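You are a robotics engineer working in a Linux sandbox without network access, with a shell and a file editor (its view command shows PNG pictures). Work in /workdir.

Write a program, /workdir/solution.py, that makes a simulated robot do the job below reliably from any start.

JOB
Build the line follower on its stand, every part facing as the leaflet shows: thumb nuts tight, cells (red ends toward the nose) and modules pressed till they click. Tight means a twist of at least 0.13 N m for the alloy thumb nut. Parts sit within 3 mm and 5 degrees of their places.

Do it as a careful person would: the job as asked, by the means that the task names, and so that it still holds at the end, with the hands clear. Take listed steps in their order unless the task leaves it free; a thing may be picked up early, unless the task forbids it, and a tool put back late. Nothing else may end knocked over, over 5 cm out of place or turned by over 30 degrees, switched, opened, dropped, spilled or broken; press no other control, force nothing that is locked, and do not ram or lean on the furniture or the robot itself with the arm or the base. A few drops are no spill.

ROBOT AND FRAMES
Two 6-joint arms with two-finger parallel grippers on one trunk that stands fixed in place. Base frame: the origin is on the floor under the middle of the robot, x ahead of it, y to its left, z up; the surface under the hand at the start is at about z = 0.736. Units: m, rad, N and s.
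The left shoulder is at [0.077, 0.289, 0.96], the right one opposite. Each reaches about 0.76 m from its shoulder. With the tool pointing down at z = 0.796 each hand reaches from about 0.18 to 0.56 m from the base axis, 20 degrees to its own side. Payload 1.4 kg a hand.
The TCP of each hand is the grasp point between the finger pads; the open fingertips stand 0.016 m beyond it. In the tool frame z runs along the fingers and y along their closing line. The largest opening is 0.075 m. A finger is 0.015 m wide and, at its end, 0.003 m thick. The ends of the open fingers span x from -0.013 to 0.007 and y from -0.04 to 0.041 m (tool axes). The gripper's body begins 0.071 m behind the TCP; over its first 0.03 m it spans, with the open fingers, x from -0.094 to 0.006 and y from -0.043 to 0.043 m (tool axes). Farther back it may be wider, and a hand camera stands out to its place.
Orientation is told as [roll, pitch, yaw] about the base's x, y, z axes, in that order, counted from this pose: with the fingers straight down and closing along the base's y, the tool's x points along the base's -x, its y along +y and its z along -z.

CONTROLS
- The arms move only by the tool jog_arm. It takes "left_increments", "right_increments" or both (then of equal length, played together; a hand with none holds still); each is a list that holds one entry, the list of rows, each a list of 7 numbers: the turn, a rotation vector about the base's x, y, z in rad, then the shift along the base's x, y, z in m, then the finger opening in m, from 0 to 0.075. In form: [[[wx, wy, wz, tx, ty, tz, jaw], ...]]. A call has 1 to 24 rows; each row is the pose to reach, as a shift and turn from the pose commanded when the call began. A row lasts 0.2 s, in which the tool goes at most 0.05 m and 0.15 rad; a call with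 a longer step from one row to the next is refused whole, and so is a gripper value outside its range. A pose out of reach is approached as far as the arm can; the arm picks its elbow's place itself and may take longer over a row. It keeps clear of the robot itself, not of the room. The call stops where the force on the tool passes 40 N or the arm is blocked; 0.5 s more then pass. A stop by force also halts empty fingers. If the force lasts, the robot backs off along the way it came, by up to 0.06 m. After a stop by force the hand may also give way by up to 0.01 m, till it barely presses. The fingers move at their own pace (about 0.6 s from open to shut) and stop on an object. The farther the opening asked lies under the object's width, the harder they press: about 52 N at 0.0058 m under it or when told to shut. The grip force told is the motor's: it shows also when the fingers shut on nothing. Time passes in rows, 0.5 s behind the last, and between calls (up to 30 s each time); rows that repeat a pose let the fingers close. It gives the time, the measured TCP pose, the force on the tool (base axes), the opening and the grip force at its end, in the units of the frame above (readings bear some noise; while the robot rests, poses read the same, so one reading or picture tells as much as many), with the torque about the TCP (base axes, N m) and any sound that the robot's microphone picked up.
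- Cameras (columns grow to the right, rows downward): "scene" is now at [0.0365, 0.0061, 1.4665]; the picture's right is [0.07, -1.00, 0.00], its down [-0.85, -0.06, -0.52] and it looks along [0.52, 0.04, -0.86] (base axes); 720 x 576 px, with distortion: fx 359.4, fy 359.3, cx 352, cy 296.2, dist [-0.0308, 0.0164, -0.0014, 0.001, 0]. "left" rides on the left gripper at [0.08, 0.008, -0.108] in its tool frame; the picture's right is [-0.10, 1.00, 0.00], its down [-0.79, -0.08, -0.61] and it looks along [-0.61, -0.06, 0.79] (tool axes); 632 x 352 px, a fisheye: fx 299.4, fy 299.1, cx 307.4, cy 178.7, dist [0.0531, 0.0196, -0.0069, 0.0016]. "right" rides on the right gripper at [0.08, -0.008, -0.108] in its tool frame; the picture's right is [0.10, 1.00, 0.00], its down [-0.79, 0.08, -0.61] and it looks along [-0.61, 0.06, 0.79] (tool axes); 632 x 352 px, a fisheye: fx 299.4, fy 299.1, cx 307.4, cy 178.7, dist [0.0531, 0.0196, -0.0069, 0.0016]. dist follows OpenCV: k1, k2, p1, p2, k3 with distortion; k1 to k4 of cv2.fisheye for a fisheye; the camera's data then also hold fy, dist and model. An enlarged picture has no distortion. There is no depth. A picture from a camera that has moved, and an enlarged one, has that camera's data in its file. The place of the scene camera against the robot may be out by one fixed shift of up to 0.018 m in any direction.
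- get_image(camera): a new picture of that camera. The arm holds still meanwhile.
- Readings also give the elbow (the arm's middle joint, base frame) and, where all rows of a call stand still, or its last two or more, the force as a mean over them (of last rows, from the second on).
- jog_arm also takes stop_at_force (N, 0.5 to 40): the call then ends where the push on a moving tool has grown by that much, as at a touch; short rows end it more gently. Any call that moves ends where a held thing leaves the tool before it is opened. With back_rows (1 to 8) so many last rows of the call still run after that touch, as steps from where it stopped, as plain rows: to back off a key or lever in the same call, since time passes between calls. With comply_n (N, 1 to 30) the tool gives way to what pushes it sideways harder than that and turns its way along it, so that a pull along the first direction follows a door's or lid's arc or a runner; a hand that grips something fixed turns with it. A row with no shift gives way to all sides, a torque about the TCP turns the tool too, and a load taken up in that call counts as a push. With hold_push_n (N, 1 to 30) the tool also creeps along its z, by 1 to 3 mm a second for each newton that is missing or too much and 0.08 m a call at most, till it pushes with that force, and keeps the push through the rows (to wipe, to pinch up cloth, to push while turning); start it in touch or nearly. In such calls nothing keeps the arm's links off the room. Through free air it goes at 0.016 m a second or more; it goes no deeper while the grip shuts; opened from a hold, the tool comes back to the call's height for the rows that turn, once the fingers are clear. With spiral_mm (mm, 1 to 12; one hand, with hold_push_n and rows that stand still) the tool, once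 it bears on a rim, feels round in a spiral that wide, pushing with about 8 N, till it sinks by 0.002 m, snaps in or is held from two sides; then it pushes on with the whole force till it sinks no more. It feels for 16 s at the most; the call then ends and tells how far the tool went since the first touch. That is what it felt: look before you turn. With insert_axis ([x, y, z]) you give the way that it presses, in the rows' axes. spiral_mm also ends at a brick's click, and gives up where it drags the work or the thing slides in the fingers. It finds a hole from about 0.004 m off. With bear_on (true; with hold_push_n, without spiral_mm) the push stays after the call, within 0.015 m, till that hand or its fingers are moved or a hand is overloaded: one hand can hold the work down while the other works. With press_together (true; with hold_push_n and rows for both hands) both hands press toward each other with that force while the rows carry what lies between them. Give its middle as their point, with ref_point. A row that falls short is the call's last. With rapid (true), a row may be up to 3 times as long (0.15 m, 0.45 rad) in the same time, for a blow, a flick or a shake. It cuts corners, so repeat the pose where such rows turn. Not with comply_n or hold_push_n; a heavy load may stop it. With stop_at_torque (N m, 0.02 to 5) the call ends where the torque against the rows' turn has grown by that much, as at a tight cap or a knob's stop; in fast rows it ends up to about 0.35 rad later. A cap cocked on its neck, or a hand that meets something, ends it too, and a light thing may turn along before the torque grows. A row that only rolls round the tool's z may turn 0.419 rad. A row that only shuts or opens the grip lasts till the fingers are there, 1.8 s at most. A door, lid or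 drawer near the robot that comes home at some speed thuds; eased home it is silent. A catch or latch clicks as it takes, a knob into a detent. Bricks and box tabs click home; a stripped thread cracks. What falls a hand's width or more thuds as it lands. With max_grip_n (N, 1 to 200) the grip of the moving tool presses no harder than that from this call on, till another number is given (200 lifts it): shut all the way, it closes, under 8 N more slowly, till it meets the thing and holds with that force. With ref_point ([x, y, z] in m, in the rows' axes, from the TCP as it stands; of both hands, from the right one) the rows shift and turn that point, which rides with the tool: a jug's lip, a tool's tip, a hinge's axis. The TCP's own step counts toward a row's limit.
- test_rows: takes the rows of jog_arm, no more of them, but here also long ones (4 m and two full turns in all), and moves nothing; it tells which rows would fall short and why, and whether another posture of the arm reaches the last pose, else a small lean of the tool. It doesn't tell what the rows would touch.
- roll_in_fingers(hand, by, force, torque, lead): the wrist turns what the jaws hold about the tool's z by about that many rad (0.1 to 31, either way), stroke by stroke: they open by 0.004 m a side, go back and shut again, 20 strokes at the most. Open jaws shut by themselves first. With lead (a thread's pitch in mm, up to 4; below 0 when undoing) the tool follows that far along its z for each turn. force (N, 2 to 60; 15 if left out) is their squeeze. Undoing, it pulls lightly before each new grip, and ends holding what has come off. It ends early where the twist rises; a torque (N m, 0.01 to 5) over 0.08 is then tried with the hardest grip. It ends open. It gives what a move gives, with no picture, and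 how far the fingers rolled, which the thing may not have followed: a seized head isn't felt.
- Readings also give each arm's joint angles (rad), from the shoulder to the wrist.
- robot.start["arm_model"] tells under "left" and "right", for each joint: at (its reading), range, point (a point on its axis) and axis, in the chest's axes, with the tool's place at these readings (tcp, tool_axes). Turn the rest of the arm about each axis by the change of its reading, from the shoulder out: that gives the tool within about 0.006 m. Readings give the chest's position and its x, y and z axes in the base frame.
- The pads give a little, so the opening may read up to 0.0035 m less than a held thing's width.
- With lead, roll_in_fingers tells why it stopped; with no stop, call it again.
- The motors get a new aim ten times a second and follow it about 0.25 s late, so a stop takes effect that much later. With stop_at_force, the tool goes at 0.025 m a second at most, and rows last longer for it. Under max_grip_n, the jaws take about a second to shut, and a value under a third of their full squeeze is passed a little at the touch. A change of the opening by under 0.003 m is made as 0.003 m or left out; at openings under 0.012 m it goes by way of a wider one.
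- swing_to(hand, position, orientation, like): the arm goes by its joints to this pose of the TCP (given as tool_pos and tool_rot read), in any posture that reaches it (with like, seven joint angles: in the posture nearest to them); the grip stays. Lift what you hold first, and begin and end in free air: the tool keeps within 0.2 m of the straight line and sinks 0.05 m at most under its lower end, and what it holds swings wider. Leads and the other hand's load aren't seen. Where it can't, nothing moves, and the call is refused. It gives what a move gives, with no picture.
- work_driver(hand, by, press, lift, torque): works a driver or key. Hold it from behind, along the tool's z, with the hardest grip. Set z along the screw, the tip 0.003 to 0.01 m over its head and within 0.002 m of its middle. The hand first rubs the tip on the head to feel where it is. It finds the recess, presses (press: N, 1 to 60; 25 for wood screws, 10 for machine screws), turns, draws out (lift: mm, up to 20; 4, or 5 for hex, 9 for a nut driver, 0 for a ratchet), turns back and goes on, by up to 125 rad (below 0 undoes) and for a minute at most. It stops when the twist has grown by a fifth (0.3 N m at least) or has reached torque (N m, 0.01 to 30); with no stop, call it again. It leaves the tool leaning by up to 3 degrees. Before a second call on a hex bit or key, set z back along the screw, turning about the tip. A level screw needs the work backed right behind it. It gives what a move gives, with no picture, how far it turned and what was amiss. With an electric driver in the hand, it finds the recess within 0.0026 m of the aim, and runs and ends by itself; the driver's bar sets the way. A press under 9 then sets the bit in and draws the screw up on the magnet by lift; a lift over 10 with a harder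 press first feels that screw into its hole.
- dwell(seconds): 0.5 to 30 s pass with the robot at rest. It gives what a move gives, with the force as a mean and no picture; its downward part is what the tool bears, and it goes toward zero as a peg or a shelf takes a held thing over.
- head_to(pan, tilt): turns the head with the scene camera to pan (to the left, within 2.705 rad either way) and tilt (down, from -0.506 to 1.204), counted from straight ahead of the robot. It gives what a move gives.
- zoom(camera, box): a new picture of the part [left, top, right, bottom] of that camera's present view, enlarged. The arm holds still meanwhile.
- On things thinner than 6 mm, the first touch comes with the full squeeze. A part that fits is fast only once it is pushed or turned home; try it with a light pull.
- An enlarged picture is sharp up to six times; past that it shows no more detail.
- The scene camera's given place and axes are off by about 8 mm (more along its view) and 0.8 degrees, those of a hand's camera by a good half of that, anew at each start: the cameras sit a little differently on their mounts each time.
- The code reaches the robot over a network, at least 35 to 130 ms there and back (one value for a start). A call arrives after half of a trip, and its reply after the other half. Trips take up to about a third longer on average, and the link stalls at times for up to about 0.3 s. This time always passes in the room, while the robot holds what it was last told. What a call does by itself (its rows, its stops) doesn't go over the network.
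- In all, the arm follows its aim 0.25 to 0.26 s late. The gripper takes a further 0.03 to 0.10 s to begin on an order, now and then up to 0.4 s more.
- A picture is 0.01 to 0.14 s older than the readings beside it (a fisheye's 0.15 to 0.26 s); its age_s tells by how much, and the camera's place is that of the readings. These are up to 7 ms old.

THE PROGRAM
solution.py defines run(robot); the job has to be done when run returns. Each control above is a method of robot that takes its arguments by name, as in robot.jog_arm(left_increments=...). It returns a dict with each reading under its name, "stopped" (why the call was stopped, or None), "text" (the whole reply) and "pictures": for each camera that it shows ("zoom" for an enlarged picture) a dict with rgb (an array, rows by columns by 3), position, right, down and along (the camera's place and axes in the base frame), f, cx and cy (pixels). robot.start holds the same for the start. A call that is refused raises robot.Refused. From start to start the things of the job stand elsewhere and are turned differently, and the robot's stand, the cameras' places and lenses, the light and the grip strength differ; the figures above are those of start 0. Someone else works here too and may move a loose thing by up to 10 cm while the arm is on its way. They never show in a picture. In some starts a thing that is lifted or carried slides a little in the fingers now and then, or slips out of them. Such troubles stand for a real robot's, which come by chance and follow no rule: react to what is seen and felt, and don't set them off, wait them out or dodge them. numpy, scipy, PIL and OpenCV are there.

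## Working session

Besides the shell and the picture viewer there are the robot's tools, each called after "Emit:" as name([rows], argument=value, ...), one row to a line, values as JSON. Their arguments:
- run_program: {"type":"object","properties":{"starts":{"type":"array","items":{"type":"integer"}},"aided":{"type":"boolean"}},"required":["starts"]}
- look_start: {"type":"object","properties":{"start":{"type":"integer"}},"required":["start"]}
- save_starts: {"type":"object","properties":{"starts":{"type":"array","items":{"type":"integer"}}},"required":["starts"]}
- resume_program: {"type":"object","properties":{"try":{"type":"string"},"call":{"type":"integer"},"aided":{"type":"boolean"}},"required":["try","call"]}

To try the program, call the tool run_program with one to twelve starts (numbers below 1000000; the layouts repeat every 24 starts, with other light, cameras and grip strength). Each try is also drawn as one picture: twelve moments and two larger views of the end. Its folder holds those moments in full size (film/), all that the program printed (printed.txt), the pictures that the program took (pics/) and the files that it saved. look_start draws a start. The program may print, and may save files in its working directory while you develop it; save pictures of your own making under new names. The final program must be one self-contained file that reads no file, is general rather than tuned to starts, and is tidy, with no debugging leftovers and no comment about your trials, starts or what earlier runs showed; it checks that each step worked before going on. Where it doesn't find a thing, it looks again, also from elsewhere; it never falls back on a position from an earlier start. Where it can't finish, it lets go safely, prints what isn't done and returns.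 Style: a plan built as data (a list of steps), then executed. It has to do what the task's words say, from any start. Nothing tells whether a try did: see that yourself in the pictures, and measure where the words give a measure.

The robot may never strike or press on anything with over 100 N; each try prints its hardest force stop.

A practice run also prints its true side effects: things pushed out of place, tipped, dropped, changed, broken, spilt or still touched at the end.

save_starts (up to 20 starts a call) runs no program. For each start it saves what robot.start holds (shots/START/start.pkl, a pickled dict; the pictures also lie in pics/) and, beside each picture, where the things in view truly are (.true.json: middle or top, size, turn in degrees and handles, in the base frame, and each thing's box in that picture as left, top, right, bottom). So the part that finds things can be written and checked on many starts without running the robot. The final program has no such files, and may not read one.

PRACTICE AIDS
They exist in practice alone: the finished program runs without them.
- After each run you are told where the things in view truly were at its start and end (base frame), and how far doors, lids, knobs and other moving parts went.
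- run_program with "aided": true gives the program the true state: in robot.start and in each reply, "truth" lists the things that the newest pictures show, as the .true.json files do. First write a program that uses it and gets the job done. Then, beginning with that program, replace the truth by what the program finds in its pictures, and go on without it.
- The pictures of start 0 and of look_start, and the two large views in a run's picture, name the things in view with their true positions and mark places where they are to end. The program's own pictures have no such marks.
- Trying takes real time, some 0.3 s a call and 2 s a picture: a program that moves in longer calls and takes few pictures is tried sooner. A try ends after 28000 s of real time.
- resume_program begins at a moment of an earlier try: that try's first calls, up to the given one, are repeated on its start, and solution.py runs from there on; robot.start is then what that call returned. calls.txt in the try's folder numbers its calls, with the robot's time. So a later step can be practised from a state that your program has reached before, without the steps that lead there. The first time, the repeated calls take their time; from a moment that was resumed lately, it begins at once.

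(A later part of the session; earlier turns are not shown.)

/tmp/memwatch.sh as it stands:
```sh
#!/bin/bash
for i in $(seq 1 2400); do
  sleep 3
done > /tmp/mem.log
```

Emit:
run_program(starts=[168,169,170,171,172,173,174,175])

```text
start 168: the program ran to its end; ended at 1362 s after 728 calls; force stops 0; side effects: none; picture: runs/064_start168/film.png
truly, at the start (base frame, m): drive unit middle [0.437, 0.402, 0.781], turned -76.0 degrees; drive unit middle [0.461, 0.305, 0.781], turned -76.0 degrees; clamp bar middle [0.382, 0.468, 0.763], turned -76.0 degrees; upper deck middle [0.623, -0.157, 0.765], turned -76.0 degrees; lithium cell middle [0.336, 0.262, 0.758], turned 105.0 degrees; line sensor middle [0.605, 0.036, 0.755], turned 65.0 degrees; lithium cell middle [0.63, 0.097, 0.758], turned 100.0 degrees; line sensor middle [0.55, -0.288, 0.755], turned 10.0 degrees; alloy thumb nut middle [0.515, -0.072, 0.754], turned 22.0 degrees; alloy thumb nut middle [0.316, -0.049, 0.742], turned -24.0 degrees; alloy thumb nut middle [0.386, 0.021, 0.754], turned 14.0 degrees; controller board middle [0.372, -0.087, 0.743], turned -89.0 degrees; driver module middle [0.671, -0.334, 0.745], turned 149.0 degrees; buzzer module middle [0.49, -0.379, 0.746], turned 16.0 degrees; range sensor middle [0.581, -0.344, 0.752], turned -76.0 degrees; robot chassis middle [0.495, 0.09, 0.786], turned -76.0 degrees
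truly, at the end (base frame, m): drive unit middle [0.562, -0.011, 0.785], turned 104.0 degrees; drive unit middle [0.483, -0.031, 0.785], turned -76.0 degrees; clamp bar middle [0.522, -0.021, 0.8], turned -77.0 degrees; upper deck middle [0.498, 0.078, 0.807], turned -76.0 degrees; lithium cell middle [0.515, 0.083, 0.784], turned -76.0 degrees; line sensor middle [0.496, 0.208, 0.782], turned 103.0 degrees; lithium cell middle [0.481, 0.074, 0.784], turned -76.0 degrees; line sensor middle [0.44, 0.194, 0.782], turned 104.0 degrees; alloy thumb nut middle [0.512, 0.02, 0.811], turned -20.0 degrees; alloy thumb nut middle [0.523, -0.021, 0.809], turned -47.0 degrees; alloy thumb nut middle [0.484, 0.137, 0.811], turned -41.0 degrees; controller board middle [0.505, 0.05, 0.815], turned -76.0 degrees; driver module middle [0.498, 0.08, 0.817], turned -76.0 degrees; buzzer module middle [0.491, 0.108, 0.817], turned 104.0 degrees; range sensor middle [0.477, 0.166, 0.79], turned -76.0 degrees

start 169: the program ran to its end; ended at 1237 s after 681 calls; force stops 0; side effects: none; picture: runs/064_start169/film.png
truly, at the start (base frame, m): drive unit middle [0.531, 0.173, 0.78], turned -95.0 degrees; drive unit middle [0.523, 0.074, 0.78], turned -95.0 degrees; clamp bar middle [0.5, 0.253, 0.762], turned -95.0 degrees; upper deck middle [0.529, -0.417, 0.764], turned -95.0 degrees; lithium cell middle [0.316, -0.122, 0.745], turned -66.0 degrees; line sensor middle [0.462, -0.322, 0.755], turned 100.0 degrees; lithium cell middle [0.434, 0.073, 0.757], turned -95.0 degrees; line sensor middle [0.31, -0.255, 0.743], turned 23.0 degrees; alloy thumb nut middle [0.401, -0.109, 0.753], turned -14.0 degrees; alloy thumb nut middle [0.435, -0.511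, 0.753], turned 27.0 degrees; alloy thumb nut middle [0.49, -0.533, 0.753], turned -79.0 degrees; controller board middle [0.347, -0.426, 0.755], turned 17.0 degrees; driver module middle [0.381, -0.239, 0.757], turned 103.0 degrees; buzzer module middle [0.587, -0.466, 0.757], turned 25.0 degrees; range sensor middle [0.482, -0.618, 0.743], turned 57.0 degrees; robot chassis middle [0.487, -0.141, 0.785], turned -95.0 degrees
truly, at the end (base frame, m): drive unit middle [0.517, -0.258, 0.784], turned 85.0 degrees; drive unit middle [0.437, -0.25, 0.784], turned -96.0 degrees; clamp bar middle [0.477, -0.254, 0.799], turned -96.0 degrees; upper deck middle [0.486, -0.152, 0.806], turned -95.0 degrees; lithium cell middle [0.503, -0.154, 0.783], turned -95.0 degrees; line sensor middle [0.469, -0.025, 0.781], turned 84.0 degrees; lithium cell middle [0.469, -0.151, 0.783], turned -95.0 degrees; line sensor middle [0.526, -0.03, 0.781], turned -95.0 degrees; alloy thumb nut middle [0.491, -0.093, 0.81], turned -49.0 degrees; alloy thumb nut middle [0.477, -0.254, 0.808], turned 173.0 degrees; alloy thumb nut middle [0.481, -0.213, 0.81], turned -100.0 degrees; controller board middle [0.483, -0.181, 0.814], turned -94.0 degrees; driver module middle [0.486, -0.15, 0.816], turned -95.0 degrees; buzzer module middle [0.489, -0.121, 0.816], turned 85.0 degrees; range sensor middle [0.494, -0.063, 0.79], turned -96.0 degrees; robot chassis middle [0.487, -0.141, 0.785], turned -95.0 degrees

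start 170: the program ran to its end; ended at 1012 s after 579 calls; force stops 0; side effects: none; picture: runs/064_start170/film.png
truly, at the start (base frame, m): drive unit middle [0.548, 0.145, 0.787], turned -98.0 degrees; drive unit middle [0.534, 0.046, 0.787], turned -98.0 degrees; clamp bar middle [0.521, 0.227, 0.77], turned -98.0 degrees; upper deck middle [0.514, -0.444, 0.771], turned -98.0 degrees; lithium cell middle [0.385, -0.081, 0.764], turned 44.0 degrees; line sensor middle [0.595, -0.193, 0.762], turned 132.0 degrees; lithium cell middle [0.445, 0.05, 0.764], turned -98.0 degrees; line sensor middle [0.43, -0.532, 0.762], turned 71.0 degrees; alloy thumb nut middle [0.586, -0.352, 0.761], turned -173.0 degrees; alloy thumb nut middle [0.223, -0.404, 0.749], turned 89.0 degrees; alloy thumb nut middle [0.386, -0.559, 0.761], turned -111.0 degrees; controller board middle [0.298, -0.295, 0.75], turned -63.0 degrees; driver module middle [0.475, -0.587, 0.764], turned 131.0 degrees; buzzer module middle [0.364, -0.516, 0.764], turned 80.0 degrees; range sensor middle [0.596, -0.501, 0.763], turned -33.0 degrees; robot chassis middle [0.487, -0.166, 0.792], turned -98.0 degrees
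truly, at the end (base frame, m): drive unit middle [0.511, -0.284, 0.791], turned 82.0 degrees; drive unit middle [0.431, -0.273, 0.791], turned -98.0 degrees; clamp bar middle [0.471, -0.279, 0.806], turned -99.0 degrees; upper deck middle [0.485, -0.178, 0.813], turned -98.0 degrees; lithium cell middle [0.502, -0.181, 0.79], turned -98.0 degrees; line sensor middle [0.531, -0.057, 0.789], turned 82.0 degrees; lithium cell middle [0.467, -0.176, 0.79], turned -98.0 degrees; line sensor middle [0.473, -0.049, 0.789], turned 83.0 degrees; alloy thumb nut middle [0.493, -0.119, 0.818], turned -166.0 degrees; alloy thumb nut middle [0.476, -0.238, 0.818], turned 27.0 degrees; alloy thumb nut middle [0.47, -0.279, 0.815], turned 31.0 degrees; controller board middle [0.481, -0.206, 0.821], turned -98.0 degrees; driver module middle [0.485, -0.176, 0.823], turned -99.0 degrees; buzzer module middle [0.489, -0.147, 0.824], turned -98.0 degrees; range sensor middle [0.497, -0.089, 0.797], turned -98.0 degrees; robot chassis middle [0.486, -0.166, 0.792], turned -98.0 degrees

start 171: the program ran to its end; ended at 1803 s after 970 calls; force stops 0; side effects: none; picture: runs/064_start171/film.png
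truly, at the start (base frame, m): drive unit middle [0.613, 0.167, 0.779], turned -99.0 degrees; drive unit middle [0.597, 0.068, 0.779], turned -99.0 degrees; clamp bar middle [0.589, 0.249, 0.762], turned -100.0 degrees; upper deck middle [0.562, -0.421, 0.763], turned -100.0 degrees; lithium cell middle [0.462, 0.108, 0.756], turned 84.0 degrees; line sensor middle [0.44, -0.304, 0.754], turned -100.0 degrees; lithium cell middle [0.675, -0.029, 0.756], turned -163.0 degrees; line sensor middle [0.66, -0.434, 0.754], turned 24.0 degrees; alloy thumb nut middle [0.573, -0.316, 0.753], turned 71.0 degrees; alloy thumb nut middle [0.361, -0.529, 0.753], turned -5.0 degrees; alloy thumb nut middle [0.44, -0.609, 0.741], turned 149.0 degrees; controller board middle [0.411, -0.352, 0.754], turned -96.0 degrees; driver module middle [0.355, -0.573, 0.744], turned 112.0 degrees; buzzer module middle [0.501, -0.38, 0.756], turned -14.0 degrees; range sensor middle [0.316, -0.498, 0.743], turned 132.0 degrees; robot chassis middle [0.543, -0.143, 0.784], turned -100.0 degrees
truly, at the end (base frame, m): drive unit middle [0.564, -0.262, 0.783], turned 80.0 degrees; drive unit middle [0.484, -0.248, 0.783], turned -100.0 degrees; clamp bar middle [0.524, -0.255, 0.798], turned 80.0 degrees; upper deck middle [0.541, -0.155, 0.805], turned -100.0 degrees; lithium cell middle [0.524, -0.152, 0.782], turned -100.0 degrees; line sensor middle [0.591, -0.035, 0.78], turned -99.0 degrees; lithium cell middle [0.559, -0.158, 0.782], turned -100.0 degrees; line sensor middle [0.534, -0.026, 0.78], turned -99.0 degrees; alloy thumb nut middle [0.531, -0.214, 0.81], turned 70.0 degrees; alloy thumb nut middle [0.524, -0.255, 0.807], turned -111.0 degrees; alloy thumb nut middle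 [0.551, -0.096, 0.81], turned 104.0 degrees; controller board middle [0.535, -0.183, 0.813], turned -100.0 degrees; driver module middle [0.541, -0.153, 0.815], turned -100.0 degrees; buzzer module middle [0.546, -0.124, 0.815], turned -100.0 degrees; range sensor middle [0.556, -0.066, 0.789], turned -99.0 degrees

start 172: the program ran to its end; ended at 1484 s after 828 calls; force stops 0; side effects: none; picture: runs/064_start172/film.png
truly, at the start (base frame, m): drive unit middle [0.498, 0.417, 0.792], turned -83.0 degrees; drive unit middle [0.51, 0.317, 0.792], turned -83.0 degrees; clamp bar middle [0.452, 0.489, 0.775], turned -83.0 degrees; upper deck middle [0.613, -0.162, 0.776], turned -83.0 degrees; lithium cell middle [0.395, 0.561, 0.757], turned 138.0 degrees; line sensor middle [0.43, 0.038, 0.767], turned -167.0 degrees; lithium cell middle [0.423, 0.299, 0.769], turned -83.0 degrees; line sensor middle [0.376, -0.014, 0.755], turned -110.0 degrees; alloy thumb nut middle [0.643, -0.054, 0.766], turned 178.0 degrees; alloy thumb nut middle [0.54, -0.364, 0.754], turned -123.0 degrees; alloy thumb nut middle [0.502, -0.262, 0.766], turned 56.0 degrees; controller board middle [0.415, -0.303, 0.755], turned 0.0 degrees; driver module middle [0.631, -0.281, 0.769], turned -55.0 degrees; buzzer module middle [0.459, -0.313, 0.769], turned 0.0 degrees; range sensor middle [0.387, -0.254, 0.756], turned -99.0 degrees
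truly, at the end (base frame, m): drive unit middle [0.57, -0.01, 0.796], turned 97.0 degrees; drive unit middle [0.489, -0.018, 0.796], turned -84.0 degrees; clamp bar middle [0.529, -0.014, 0.811], turned -84.0 degrees; upper deck middle [0.519, 0.088, 0.818], turned -84.0 degrees; lithium cell middle [0.536, 0.089, 0.795], turned -83.0 degrees; line sensor middle [0.533, 0.216, 0.793], turned 96.0 degrees; lithium cell middle [0.501, 0.085, 0.795], turned -83.0 degrees; line sensor middle [0.475, 0.209, 0.793], turned 96.0 degrees; alloy thumb nut middle [0.512, 0.147, 0.823], turned 175.0 degrees; alloy thumb nut middle [0.525, 0.028, 0.823], turned 178.0 degrees; alloy thumb nut middle [0.53, -0.014, 0.82], turned -124.0 degrees; controller board middle [0.521, 0.059, 0.826], turned -84.0 degrees; driver module middle [0.518, 0.09, 0.828], turned -84.0 degrees; buzzer module middle [0.515, 0.119, 0.828], turned 98.0 degrees; range sensor middle [0.508, 0.177, 0.802], turned -83.0 degrees

start 173: the program ran to its end; ended at 1039 s after 547 calls; force stops 0; side effects: none; picture: runs/064_start173/film.png
truly, at the start (base frame, m): drive unit middle [0.511, 0.385, 0.788], turned -87.0 degrees; drive unit middle [0.516, 0.285, 0.788], turned -87.0 degrees; clamp bar middle [0.47, 0.46, 0.771], turned -87.0 degrees; upper deck middle [0.586, -0.201, 0.773], turned -87.0 degrees; lithium cell middle [0.374, 0.367, 0.765], turned 135.0 degrees; line sensor middle [0.643, -0.069, 0.763], turned -170.0 degrees; lithium cell middle [0.607, 0.117, 0.765], turned 60.0 degrees; line sensor middle [0.45, -0.265, 0.763], turned 32.0 degrees; alloy thumb nut middle [0.636, -0.109, 0.762], turned -32.0 degrees; alloy thumb nut middle [0.366, -0.11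, 0.75], turned 22.0 degrees; alloy thumb nut middle [0.526, -0.395, 0.75], turned 18.0 degrees; controller board middle [0.502, -0.226, 0.763], turned -167.0 degrees; driver module middle [0.587, -0.312, 0.765], turned -141.0 degrees; buzzer module middle [0.324, -0.287, 0.752], turned 39.0 degrees; range sensor middle [0.422, -0.366, 0.764], turned -97.0 degrees
truly, at the end (base frame, m): drive unit middle [0.553, -0.045, 0.792], turned 92.0 degrees; drive unit middle [0.472, -0.048, 0.792], turned -88.0 degrees; clamp bar middle [0.512, -0.047, 0.808], turned -89.0 degrees; upper deck middle [0.509, 0.056, 0.815], turned -88.0 degrees; lithium cell middle [0.526, 0.056, 0.791], turned -87.0 degrees; line sensor middle [0.301, 0.042, 0.751], turned -107.0 degrees; lithium cell middle [0.491, 0.055, 0.791], turned -88.0 degrees; line sensor middle [0.45, -0.265, 0.763], turned 32.0 degrees; alloy thumb nut middle [0.506, 0.115, 0.824], turned 16.0 degrees; alloy thumb nut middle [0.522, 0.123, 0.821], turned 98.0 degrees; alloy thumb nut middle [0.513, -0.047, 0.817], turned 156.0 degrees; controller board middle [0.502, -0.226, 0.763], turned -167.0 degrees; driver module middle [0.587, -0.312, 0.765], turned -141.0 degrees; buzzer module middle [0.324, -0.287, 0.752], turned 39.0 degrees; range sensor middle [0.422, -0.366, 0.764], turned -94.0 degrees
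Stopped because there is no room to turn the thumb nut. Not done: front nut on the deck, rear nut on the deck, buzzer, driver, controller, range sensor, far line sensor, near line sensor.

start 174: the program ran to its end; ended at 1370 s after 745 calls; force stops 0; side effects: none; picture: runs/064_start174/film.png
truly, at the start (base frame, m): drive unit middle [0.523, 0.401, 0.782], turned -85.0 degrees; drive unit middle [0.532, 0.301, 0.782], turned -85.0 degrees; clamp bar middle [0.479, 0.474, 0.764], turned -85.0 degrees; upper deck middle [0.621, -0.181, 0.766], turned -85.0 degrees; lithium cell middle [0.402, 0.137, 0.758], turned 81.0 degrees; line sensor middle [0.474, -0.114, 0.756], turned 27.0 degrees; lithium cell middle [0.61, 0.29, 0.758], turned 107.0 degrees; line sensor middle [0.398, -0.135, 0.744], turned -136.0 degrees; alloy thumb nut middle [0.65, -0.039, 0.755], turned -162.0 degrees; alloy thumb nut middle [0.377, -0.009, 0.743], turned -70.0 degrees; alloy thumb nut middle [0.444, -0.034, 0.755], turned -1.0 degrees; controller board middle [0.487, -0.351, 0.756], turned -112.0 degrees; driver module middle [0.534, -0.251, 0.758], turned 23.0 degrees; buzzer module middle [0.521, -0.166, 0.759], turned -117.0 degrees; range sensor middle [0.465, -0.221, 0.757], turned 144.0 degrees
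truly, at the end (base frame, m): drive unit middle [0.583, -0.027, 0.786], turned 94.0 degrees; drive unit middle [0.502, -0.033, 0.785], turned -85.0 degrees; clamp bar middle [0.542, -0.03, 0.801], turned -87.0 degrees; upper deck middle [0.534, 0.071, 0.808], turned -85.0 degrees; lithium cell middle [0.551, 0.073, 0.784], turned -85.0 degrees; line sensor middle [0.494, 0.195, 0.783], turned 95.0 degrees; lithium cell middle [0.516, 0.071, 0.784], turned -86.0 degrees; line sensor middle [0.552, 0.2, 0.783], turned -85.0 degrees; alloy thumb nut middle [0.542, -0.03, 0.81], turned -39.0 degrees; alloy thumb nut middle [0.529, 0.132, 0.812], turned -89.0 degrees; alloy thumb nut middle [0.539, 0.012, 0.812], turned -36.0 degrees; controller board middle [0.536, 0.042, 0.816], turned -85.0 degrees; driver module middle [0.534, 0.073, 0.818], turned -85.0 degrees; buzzer module middle [0.531, 0.102, 0.818], turned 95.0 degrees; range sensor middle [0.526, 0.162, 0.791], turned -86.0 degrees

start 175: the program ran to its end; ended at 1448 s after 808 calls; force stops 0; side effects: none; picture: runs/064_start175/film.png
truly, at the start (base frame, m): drive unit middle [0.455, 0.393, 0.78], turned -76.0 degrees; drive unit middle [0.478, 0.296, 0.78], turned -76.0 degrees; clamp bar middle [0.4, 0.46, 0.763], turned -77.0 degrees; upper deck middle [0.637, -0.168, 0.764], turned -77.0 degrees; lithium cell middle [0.355, 0.231, 0.757], turned 75.0 degrees; line sensor middle [0.641, 0.039, 0.755], turned -125.0 degrees; lithium cell middle [0.393, 0.268, 0.757], turned -77.0 degrees; line sensor middle [0.334, 0.078, 0.743], turned 69.0 degrees; alloy thumb nut middle [0.549, -0.125, 0.754], turned 1.0 degrees; alloy thumb nut middle [0.598, -0.375, 0.744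], turned 79.0 degrees; alloy thumb nut middle [0.402, -0.163, 0.742], turned 131.0 degrees; controller board middle [0.603, -0.29, 0.755], turned -7.0 degrees; driver module middle [0.511, -0.378, 0.745], turned -80.0 degrees; buzzer module middle [0.464, -0.382, 0.745], turned 148.0 degrees; range sensor middle [0.658, -0.351, 0.744], turned 62.0 degrees
truly, at the end (base frame, m): drive unit middle [0.576, -0.02, 0.784], turned 103.0 degrees; drive unit middle [0.497, -0.039, 0.784], turned -77.0 degrees; clamp bar middle [0.536, -0.03, 0.799], turned -77.0 degrees; upper deck middle [0.513, 0.069, 0.806], turned -77.0 degrees; lithium cell middle [0.53, 0.074, 0.783], turned -77.0 degrees; line sensor middle [0.512, 0.199, 0.781], turned -77.0 degrees; lithium cell middle [0.496, 0.065, 0.783], turned -76.0 degrees; line sensor middle [0.456, 0.185, 0.781], turned 104.0 degrees; alloy thumb nut middle [0.537, -0.03, 0.808], turned -169.0 degrees; alloy thumb nut middle [0.527, 0.011, 0.811], turned 47.0 degrees; alloy thumb nut middle [0.499, 0.128, 0.811], turned -168.0 degrees; controller board middle [0.519, 0.041, 0.814], turned -77.0 degrees; driver module middle [0.513, 0.071, 0.816], turned -77.0 degrees; buzzer module middle [0.506, 0.099, 0.816], turned -76.0 degrees; range sensor middle [0.492, 0.157, 0.79], turned -76.0 degrees
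```

```bash
cd /workdir; sort -k3,3n /tmp/mem.log | head -1; sort -k7,7nr /tmp/mem.log | head -1; pkill -f memwatch.sh; R=runs/064_start173; ls $R/pics | grep png | tail -3; wc -l $R/calls.txt; tail -110 $R/calls.txt | cut -c1-110 | awk '{printf "%s | ", $0} NR%3==0{print ""}'; cat dev/sheet.py
```

```text
00:21:55 avail 2140 oom 1 rss 252 239 229 217 217 214 202 199 23 23 16 16 16 
00:12:16 avail 2165 oom 1 rss 299 251 237 218 199 192 191 173 23 23 16 16 16 
590_zoom.png
593_zoom.png
597_zoom.png
547 runs/064_start173/calls.txt
438 877.7 s jog_arm | 439 878.2 s zoom | 440 879.6 s jog_arm | 
441 883.5 s jog_arm | 442 884.0 s zoom | 443 888.2 s jog_arm | 
444 888.8 s zoom | 445 892.8 s jog_arm | 446 893.3 s zoom | 
447 894.5 s jog_arm | 448 896.0 s jog_arm | 449 896.5 s zoom | 
450 898.8 s jog_arm | 451 899.4 s zoom | 452 902.2 s jog_arm | 
453 902.8 s zoom | 454 905.6 s jog_arm | 455 906.1 s zoom | 
456 906.4 s zoom | 457 906.7 s zoom | 458 907.8 s zoom | 
459 908.1 s zoom | 460 908.4 s zoom | 461 909.4 s zoom | 
462 910.3 s zoom | 463 911.1 s zoom | 464 911.9 s zoom | 
465 915.0 s jog_arm | 466 915.5 s zoom | 467 915.9 s zoom | 
468 916.4 s zoom | 469 916.6 s zoom | 470 917.1 s zoom | 
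471 917.8 s zoom | 472 918.7 s zoom | 473 921.6 s jog_arm | 
474 922.1 s zoom | 475 922.5 s zoom | 476 926.0 s jog_arm | 
477 926.5 s zoom | 478 926.8 s zoom | 479 928.0 s zoom | 
480 928.4 s zoom | 481 929.6 s zoom | 482 929.9 s zoom | 
483 930.9 s zoom | 484 931.4 s zoom | 485 933.9 s jog_arm | 
486 934.5 s zoom | 487 935.0 s zoom | 488 935.3 s zoom | 
489 935.5 s zoom | 490 936.0 s zoom | 491 936.9 s zoom | 
492 937.7 s zoom | 493 938.4 s zoom | 494 955.3 s jog_arm | 
495 956.1 s swing_to | 496 960.3 s jog_arm | 497 960.8 s zoom | 
498 961.0 s zoom | 499 963.5 s jog_arm | 500 964.7 s jog_arm | 
501 966.0 s jog_arm | 502 967.2 s jog_arm | 503 968.9 s jog_arm | 
504 970.4 s jog_arm | 505 970.9 s zoom | 506 974.8 s jog_arm | 
507 975.3 s zoom | 508 977.1 s jog_arm | 509 978.1 s jog_arm | 
510 979.6 s jog_arm | 511 983.5 s jog_arm | 512 984.4 s swing_to | 
513 988.6 s jog_arm | 514 989.2 s zoom | 515 989.4 s zoom | 
516 992.0 s jog_arm | 517 993.2 s jog_arm | 518 994.5 s jog_arm | 
519 995.7 s jog_arm | 520 997.0 s jog_arm | 521 998.4 s jog_arm | 
522 999.0 s zoom | 523 1001.8 s jog_arm | 524 1002.3 s zoom | 
525 1004.1 s jog_arm | 526 1004.6 s zoom | 527 1006.0 s jog_arm | 
528 1007.2 s jog_arm | 529 1008.7 s jog_arm | 530 1009.2 s zoom | 
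531 1013.2 s jog_arm | 532 1013.7 s zoom | 533 1018.1 s jog_arm | 
534 1018.7 s zoom | 535 1020.5 s jog_arm | 536 1022.0 s jog_arm | 
537 1022.5 s zoom | 538 1023.9 s jog_arm | 539 1025.3 s jog_arm | 
540 1025.8 s zoom | 541 1027.4 s jog_arm | 542 1028.5 s jog_arm | 
543 1029.9 s jog_arm | 544 1030.4 s zoom | 545 1036.9 s jog_arm | 
546 1037.8 s swing_to | 547 1039.2 s jog_arm | import sys,cv2,numpy as np,glob
run=sys.argv[1]; size=int(sys.argv[2]); ims=[]
for n in sys.argv[3:]:
    f=glob.glob(f'/workdir/runs/{run}/pics/{int(n):03d}_*.png')
    if not f: continue
    im=cv2.imread(f[0]); im=np.clip(im*(120/(im.mean()+5)),0,255).astype(np.uint8)
    im=cv2.resize(im,(size,size),interpolation=cv2.INTER_AREA); cv2.putText(im,n,(3,14),0,.5,(0,255,255),1); ims.append(im)
per=max(1,1600//size)
while len(ims)%per and len(ims)>per: ims.append(np.zeros_like(ims[0]))
cv2.imwrite('/workdir/pics/m1.png',np.vstack([np.hstack(ims[i:i+per]) for i in range(0,len(ims),per)]))
```

View /workdir/runs/064_start173/film.png

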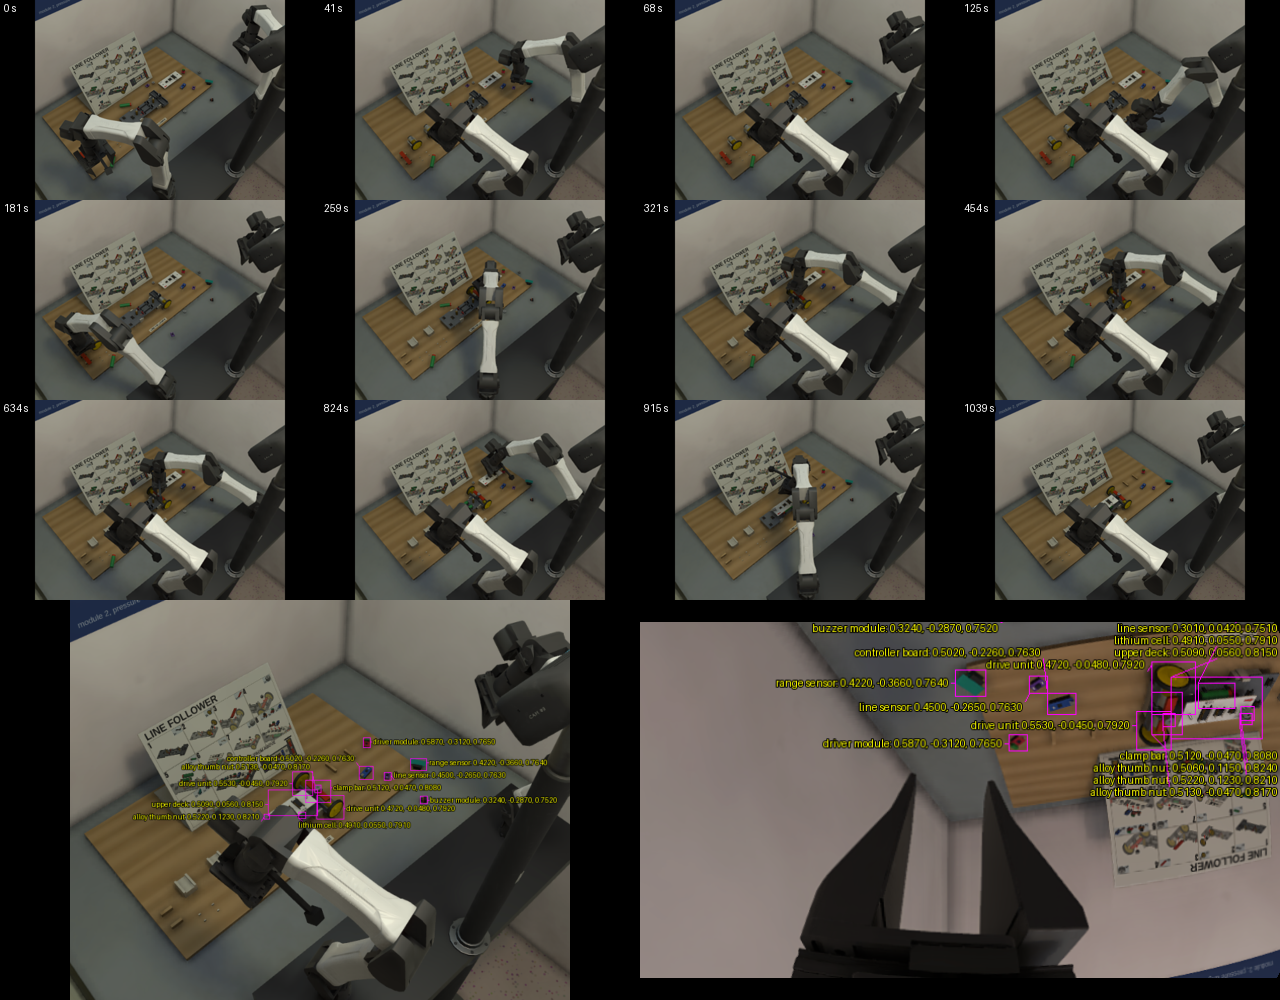

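```bash
cd /workdir; cat > dev/bycall.py <<'EOF'
import sys,cv2,numpy as np,glob
run=sys.argv[1]; size=int(sys.argv[2]); ims=[]
calls=[int(l.split()[0]) for l in open(f'/workdir/runs/{run}/calls.txt') if 'zoom' in l]
pics=sorted(glob.glob(f'/workdir/runs/{run}/pics/*_zoom.png'),key=lambda f:int(f.split('/')[-1].split('_')[0]))
assert len(calls)==len(pics),(len(calls),len(pics))
want=set()
for a in sys.argv[3:]:
    lo,_,hi=a.partition('-');want|=set(range(int(lo),int(hi or lo)+1))
for n,f in zip(calls,pics):
    if n in want:
        im=cv2.imread(f); im=np.clip(im*(110/(im.mean()+5)),0,255).astype(np.uint8)
        im=cv2.resize(im,(size,size),interpolation=cv2.INTER_AREA); cv2.putText(im,str(n),(3,14),0,.5,(0,255,255),1); ims.append(im)
per=max(1,1600//size)
while len(ims)%per and len(ims)>per: ims.append(np.zeros_like(ims[0]))
cv2.imwrite('/workdir/pics/m1.png',np.vstack([np.hstack(ims[i:i+per]) for i in range(0,len(ims),per)]))
EOF
sed -n 405,438p runs/064_start173/calls.txt | awk '{printf "%s | ", $0} NR%4==0{print ""}'; python dev/bycall.py 064_start173 400 425-459
```

```text
405 829.4 s jog_arm | 406 829.9 s zoom | 407 831.3 s jog_arm | 408 832.6 s jog_arm | 
409 833.8 s jog_arm | 410 835.1 s jog_arm | 411 836.3 s jog_arm | 412 837.7 s jog_arm | 
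413 839.2 s jog_arm | 414 840.2 s jog_arm | 415 841.6 s jog_arm | 416 842.2 s zoom | 
417 847.2 s jog_arm | 418 848.0 s swing_to | 419 852.9 s jog_arm | 420 853.4 s zoom | 
421 853.6 s zoom | 422 856.1 s jog_arm | 423 857.3 s jog_arm | 424 858.6 s jog_arm | 
425 859.8 s jog_arm | 426 861.0 s jog_arm | 427 862.8 s jog_arm | 428 864.2 s jog_arm | 
429 864.8 s zoom | 430 867.7 s jog_arm | 431 868.4 s zoom | 432 870.3 s jog_arm | 
433 870.9 s zoom | 434 872.5 s jog_arm | 435 873.7 s jog_arm | 436 875.0 s jog_arm | 
437 876.2 s jog_arm | 438 877.7 s jog_arm | 
```

View /workdir/pics/m1.png

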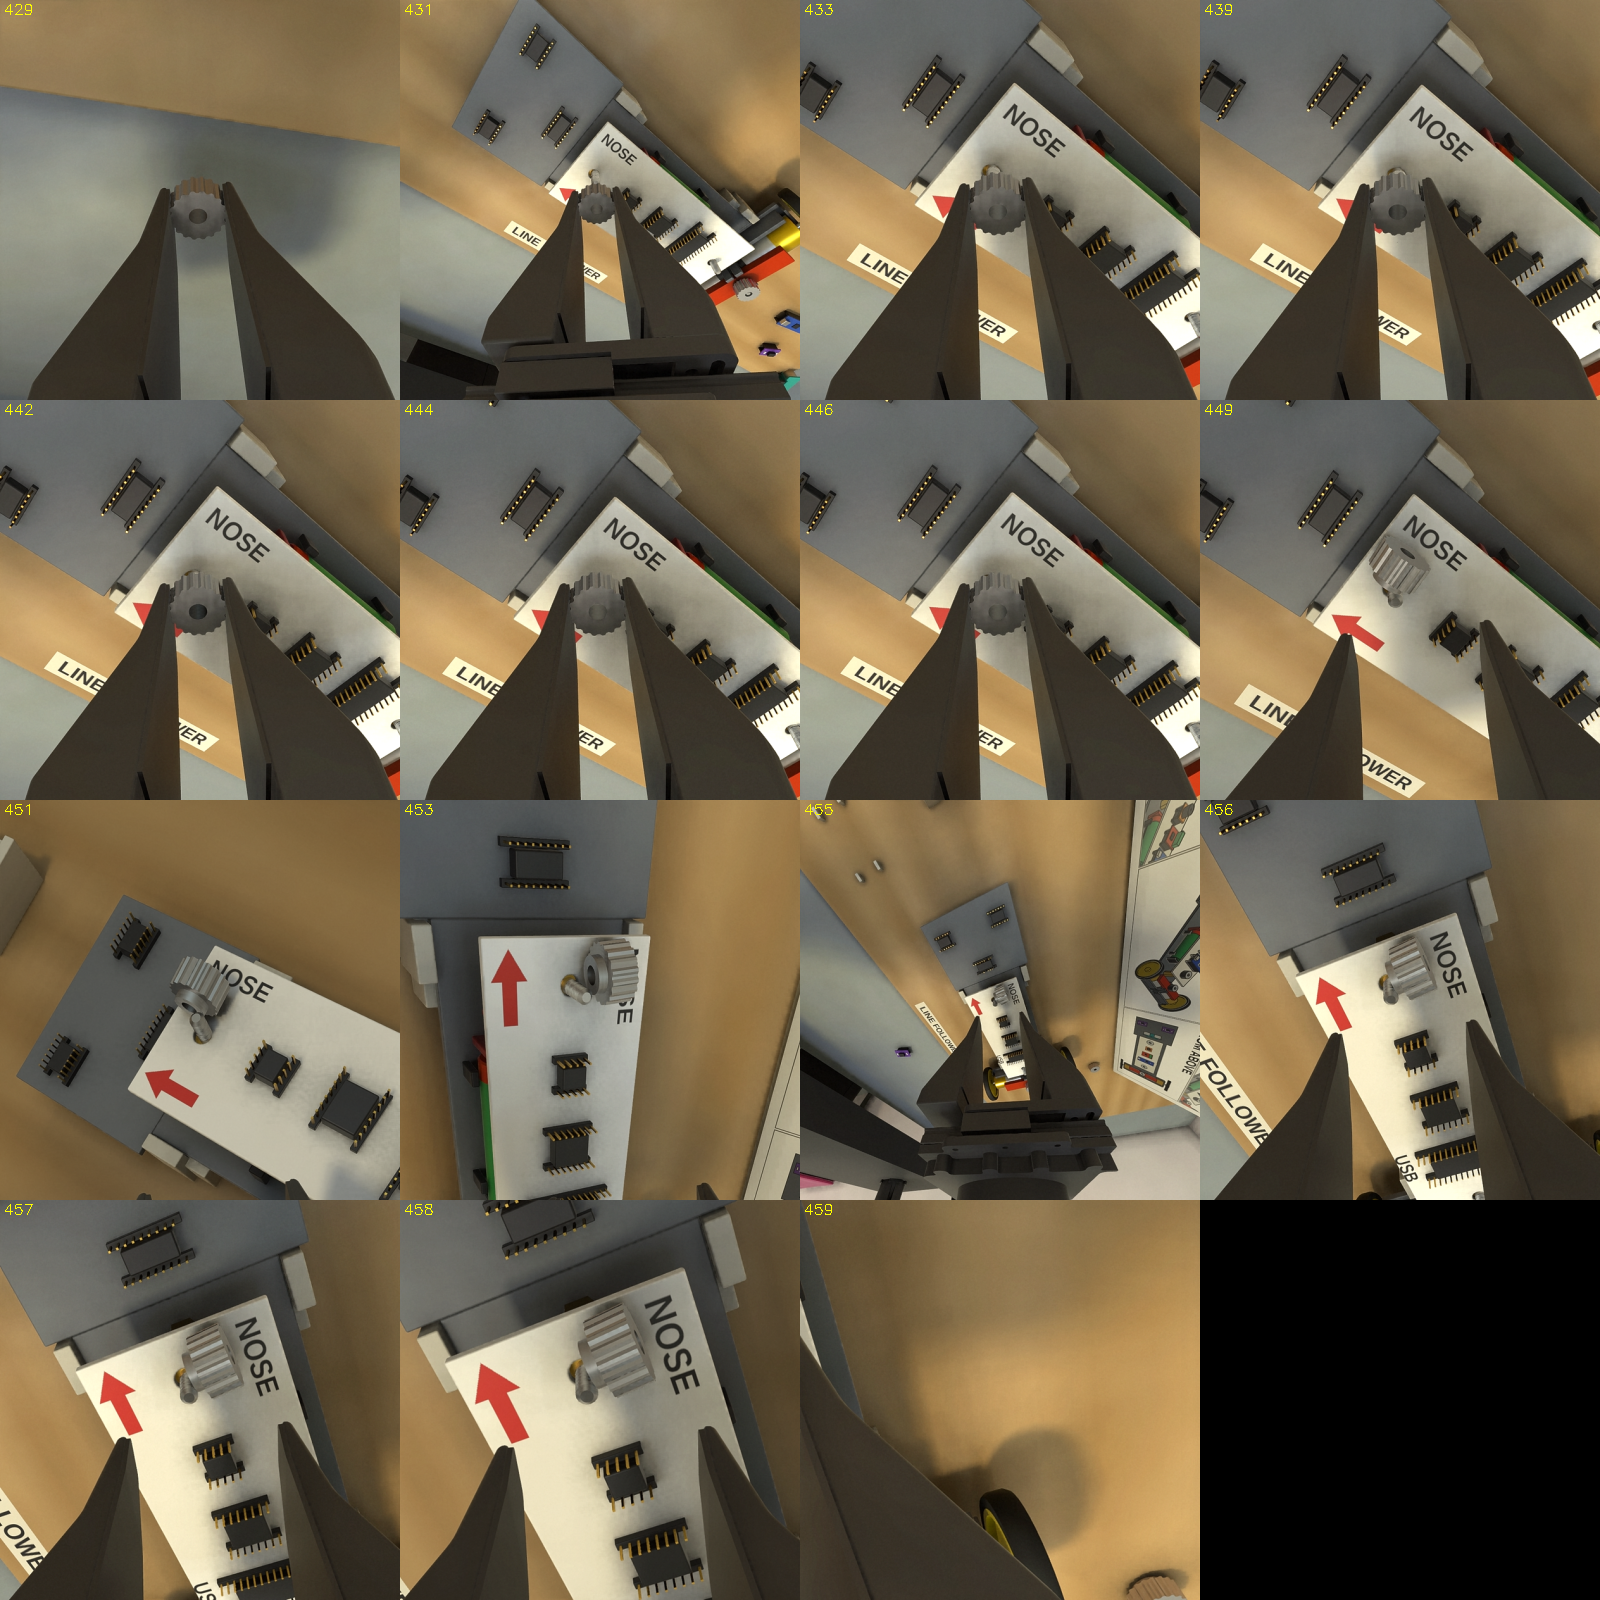

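```bash
cd /workdir; cat > dev/bycrop.py <<'EOF'
import sys,cv2,numpy as np,glob
run=sys.argv[1]; x,y,h=map(int,sys.argv[2:5]); ims=[]; size=400
calls=[int(l.split()[0]) for l in open(f'/workdir/runs/{run}/calls.txt') if 'zoom' in l]
pics=sorted(glob.glob(f'/workdir/runs/{run}/pics/*_zoom.png'),key=lambda f:int(f.split('/')[-1].split('_')[0]))
for n,f in zip(calls,pics):
    if str(n) in sys.argv[5:]:
        im=cv2.imread(f)[y-h:y+h,x-h:x+h]; im=np.clip(im*(125/(im.mean()+5)),0,255).astype(np.uint8)
        im=cv2.resize(im,(size,size),interpolation=cv2.INTER_CUBIC); cv2.putText(im,str(n),(3,14),0,.5,(0,255,255),1); ims.append(im)
while len(ims)%4: ims.append(np.zeros_like(ims[0]))
cv2.imwrite('/workdir/pics/m1.png',np.vstack([np.hstack(ims[i:i+4]) for i in range(0,len(ims),4)]))
EOF
python dev/bycrop.py 064_start173 314 316 75 429 433 439 442 444 446 530 532
cat > solution.py <<'EOF'
def run(robot):
    reply = robot.get_image(camera="left")
    for t in reply["truth"]:
        if "nut" in t["name"] or "deck" in t["name"]:
            print({k: v for k, v in t.items() if k in ("name", "centre", "yaw", "tilt")})
    print(reply["left_joint angles"], reply["left_finger_gap"], reply["left_ft_force"])
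EOF
```

```text
(no output)
```

View /workdir/pics/m1.png

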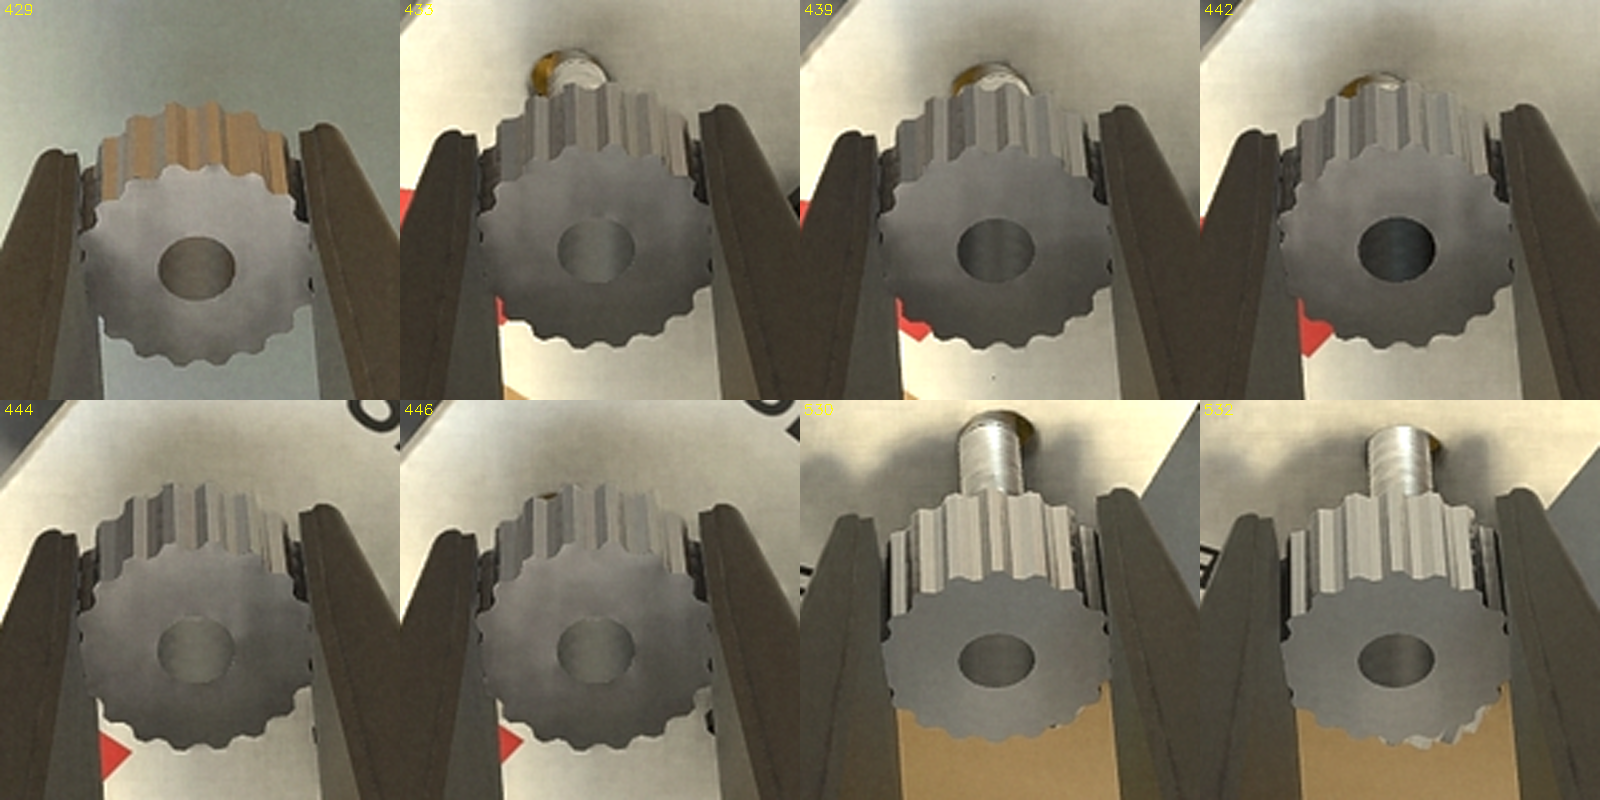

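Emit:
resume_program(try="064_start173", call=446, aided=true)

```text
start 173: the program crashed; ended at 894 s after 1 calls; force stops 0; side effects: lf nut1 is still touched; picture: runs/065_start173/film.png
truly, at the start (base frame, m): drive unit middle [0.511, 0.385, 0.788], turned -87.0 degrees; drive unit middle [0.516, 0.285, 0.788], turned -87.0 degrees; clamp bar middle [0.47, 0.46, 0.771], turned -87.0 degrees; upper deck middle [0.586, -0.201, 0.773], turned -87.0 degrees; lithium cell middle [0.374, 0.367, 0.765], turned 135.0 degrees; line sensor middle [0.643, -0.069, 0.763], turned -170.0 degrees; lithium cell middle [0.607, 0.117, 0.765], turned 60.0 degrees; line sensor middle [0.45, -0.265, 0.763], turned 32.0 degrees; alloy thumb nut middle [0.636, -0.109, 0.762], turned -32.0 degrees; alloy thumb nut middle [0.366, -0.11, 0.75], turned 22.0 degrees; alloy thumb nut middle [0.526, -0.395, 0.75], turned 18.0 degrees; controller board middle [0.502, -0.226, 0.763], turned -167.0 degrees; driver module middle [0.587, -0.312, 0.765], turned -141.0 degrees; buzzer module middle [0.324, -0.287, 0.752], turned 39.0 degrees; range sensor middle [0.422, -0.366, 0.764], turned -97.0 degrees
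truly, at the end (base frame, m): drive unit middle [0.553, -0.046, 0.792], turned 92.0 degrees; drive unit middle [0.472, -0.048, 0.792], turned -88.0 degrees; clamp bar middle [0.512, -0.047, 0.808], turned -89.0 degrees; upper deck middle [0.508, 0.056, 0.815], turned -88.0 degrees; lithium cell middle [0.526, 0.056, 0.791], turned -87.0 degrees; line sensor middle [0.301, 0.042, 0.751], turned -107.0 degrees; lithium cell middle [0.491, 0.055, 0.791], turned -88.0 degrees; line sensor middle [0.45, -0.265, 0.763], turned 32.0 degrees; alloy thumb nut middle [0.636, -0.109, 0.762], turned -32.0 degrees; alloy thumb nut middle [0.509, 0.116, 0.83], turned 52.0 degrees; alloy thumb nut middle [0.513, -0.047, 0.817], turned 156.0 degrees; controller board middle [0.502, -0.226, 0.763], turned -167.0 degrees; driver module middle [0.587, -0.312, 0.765], turned -141.0 degrees; buzzer module middle [0.324, -0.287, 0.752], turned 39.0 degrees; range sensor middle [0.422, -0.366, 0.764], turned -95.0 degrees; robot chassis middle [0.508, 0.067, 0.793], turned -88.0 degrees
{'name': 'upper deck', 'centre': [0.508, 0.056, 0.815], 'yaw': -88.0, 'tilt': 0}
{'name': 'alloy thumb nut', 'centre': [0.636, -0.109, 0.762], 'yaw': -32.0, 'tilt': 0}
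{'name': 'alloy thumb nut', 'centre': [0.509, 0.116, 0.83], 'yaw': 52.0, 'tilt': 1}
{'name': 'alloy thumb nut', 'centre': [0.513, -0.047, 0.817], 'yaw': 156.0, 'tilt': 0}
Traceback (most recent call last):
  File "solution.py", line 6, in run
    print(reply["left_joint angles"], reply["left_finger_gap"], reply["left_ft_force"])
          ~~~~~^^^^^^^^^^^^^^^^^^^^^
KeyError: 'left_joint angles'
```

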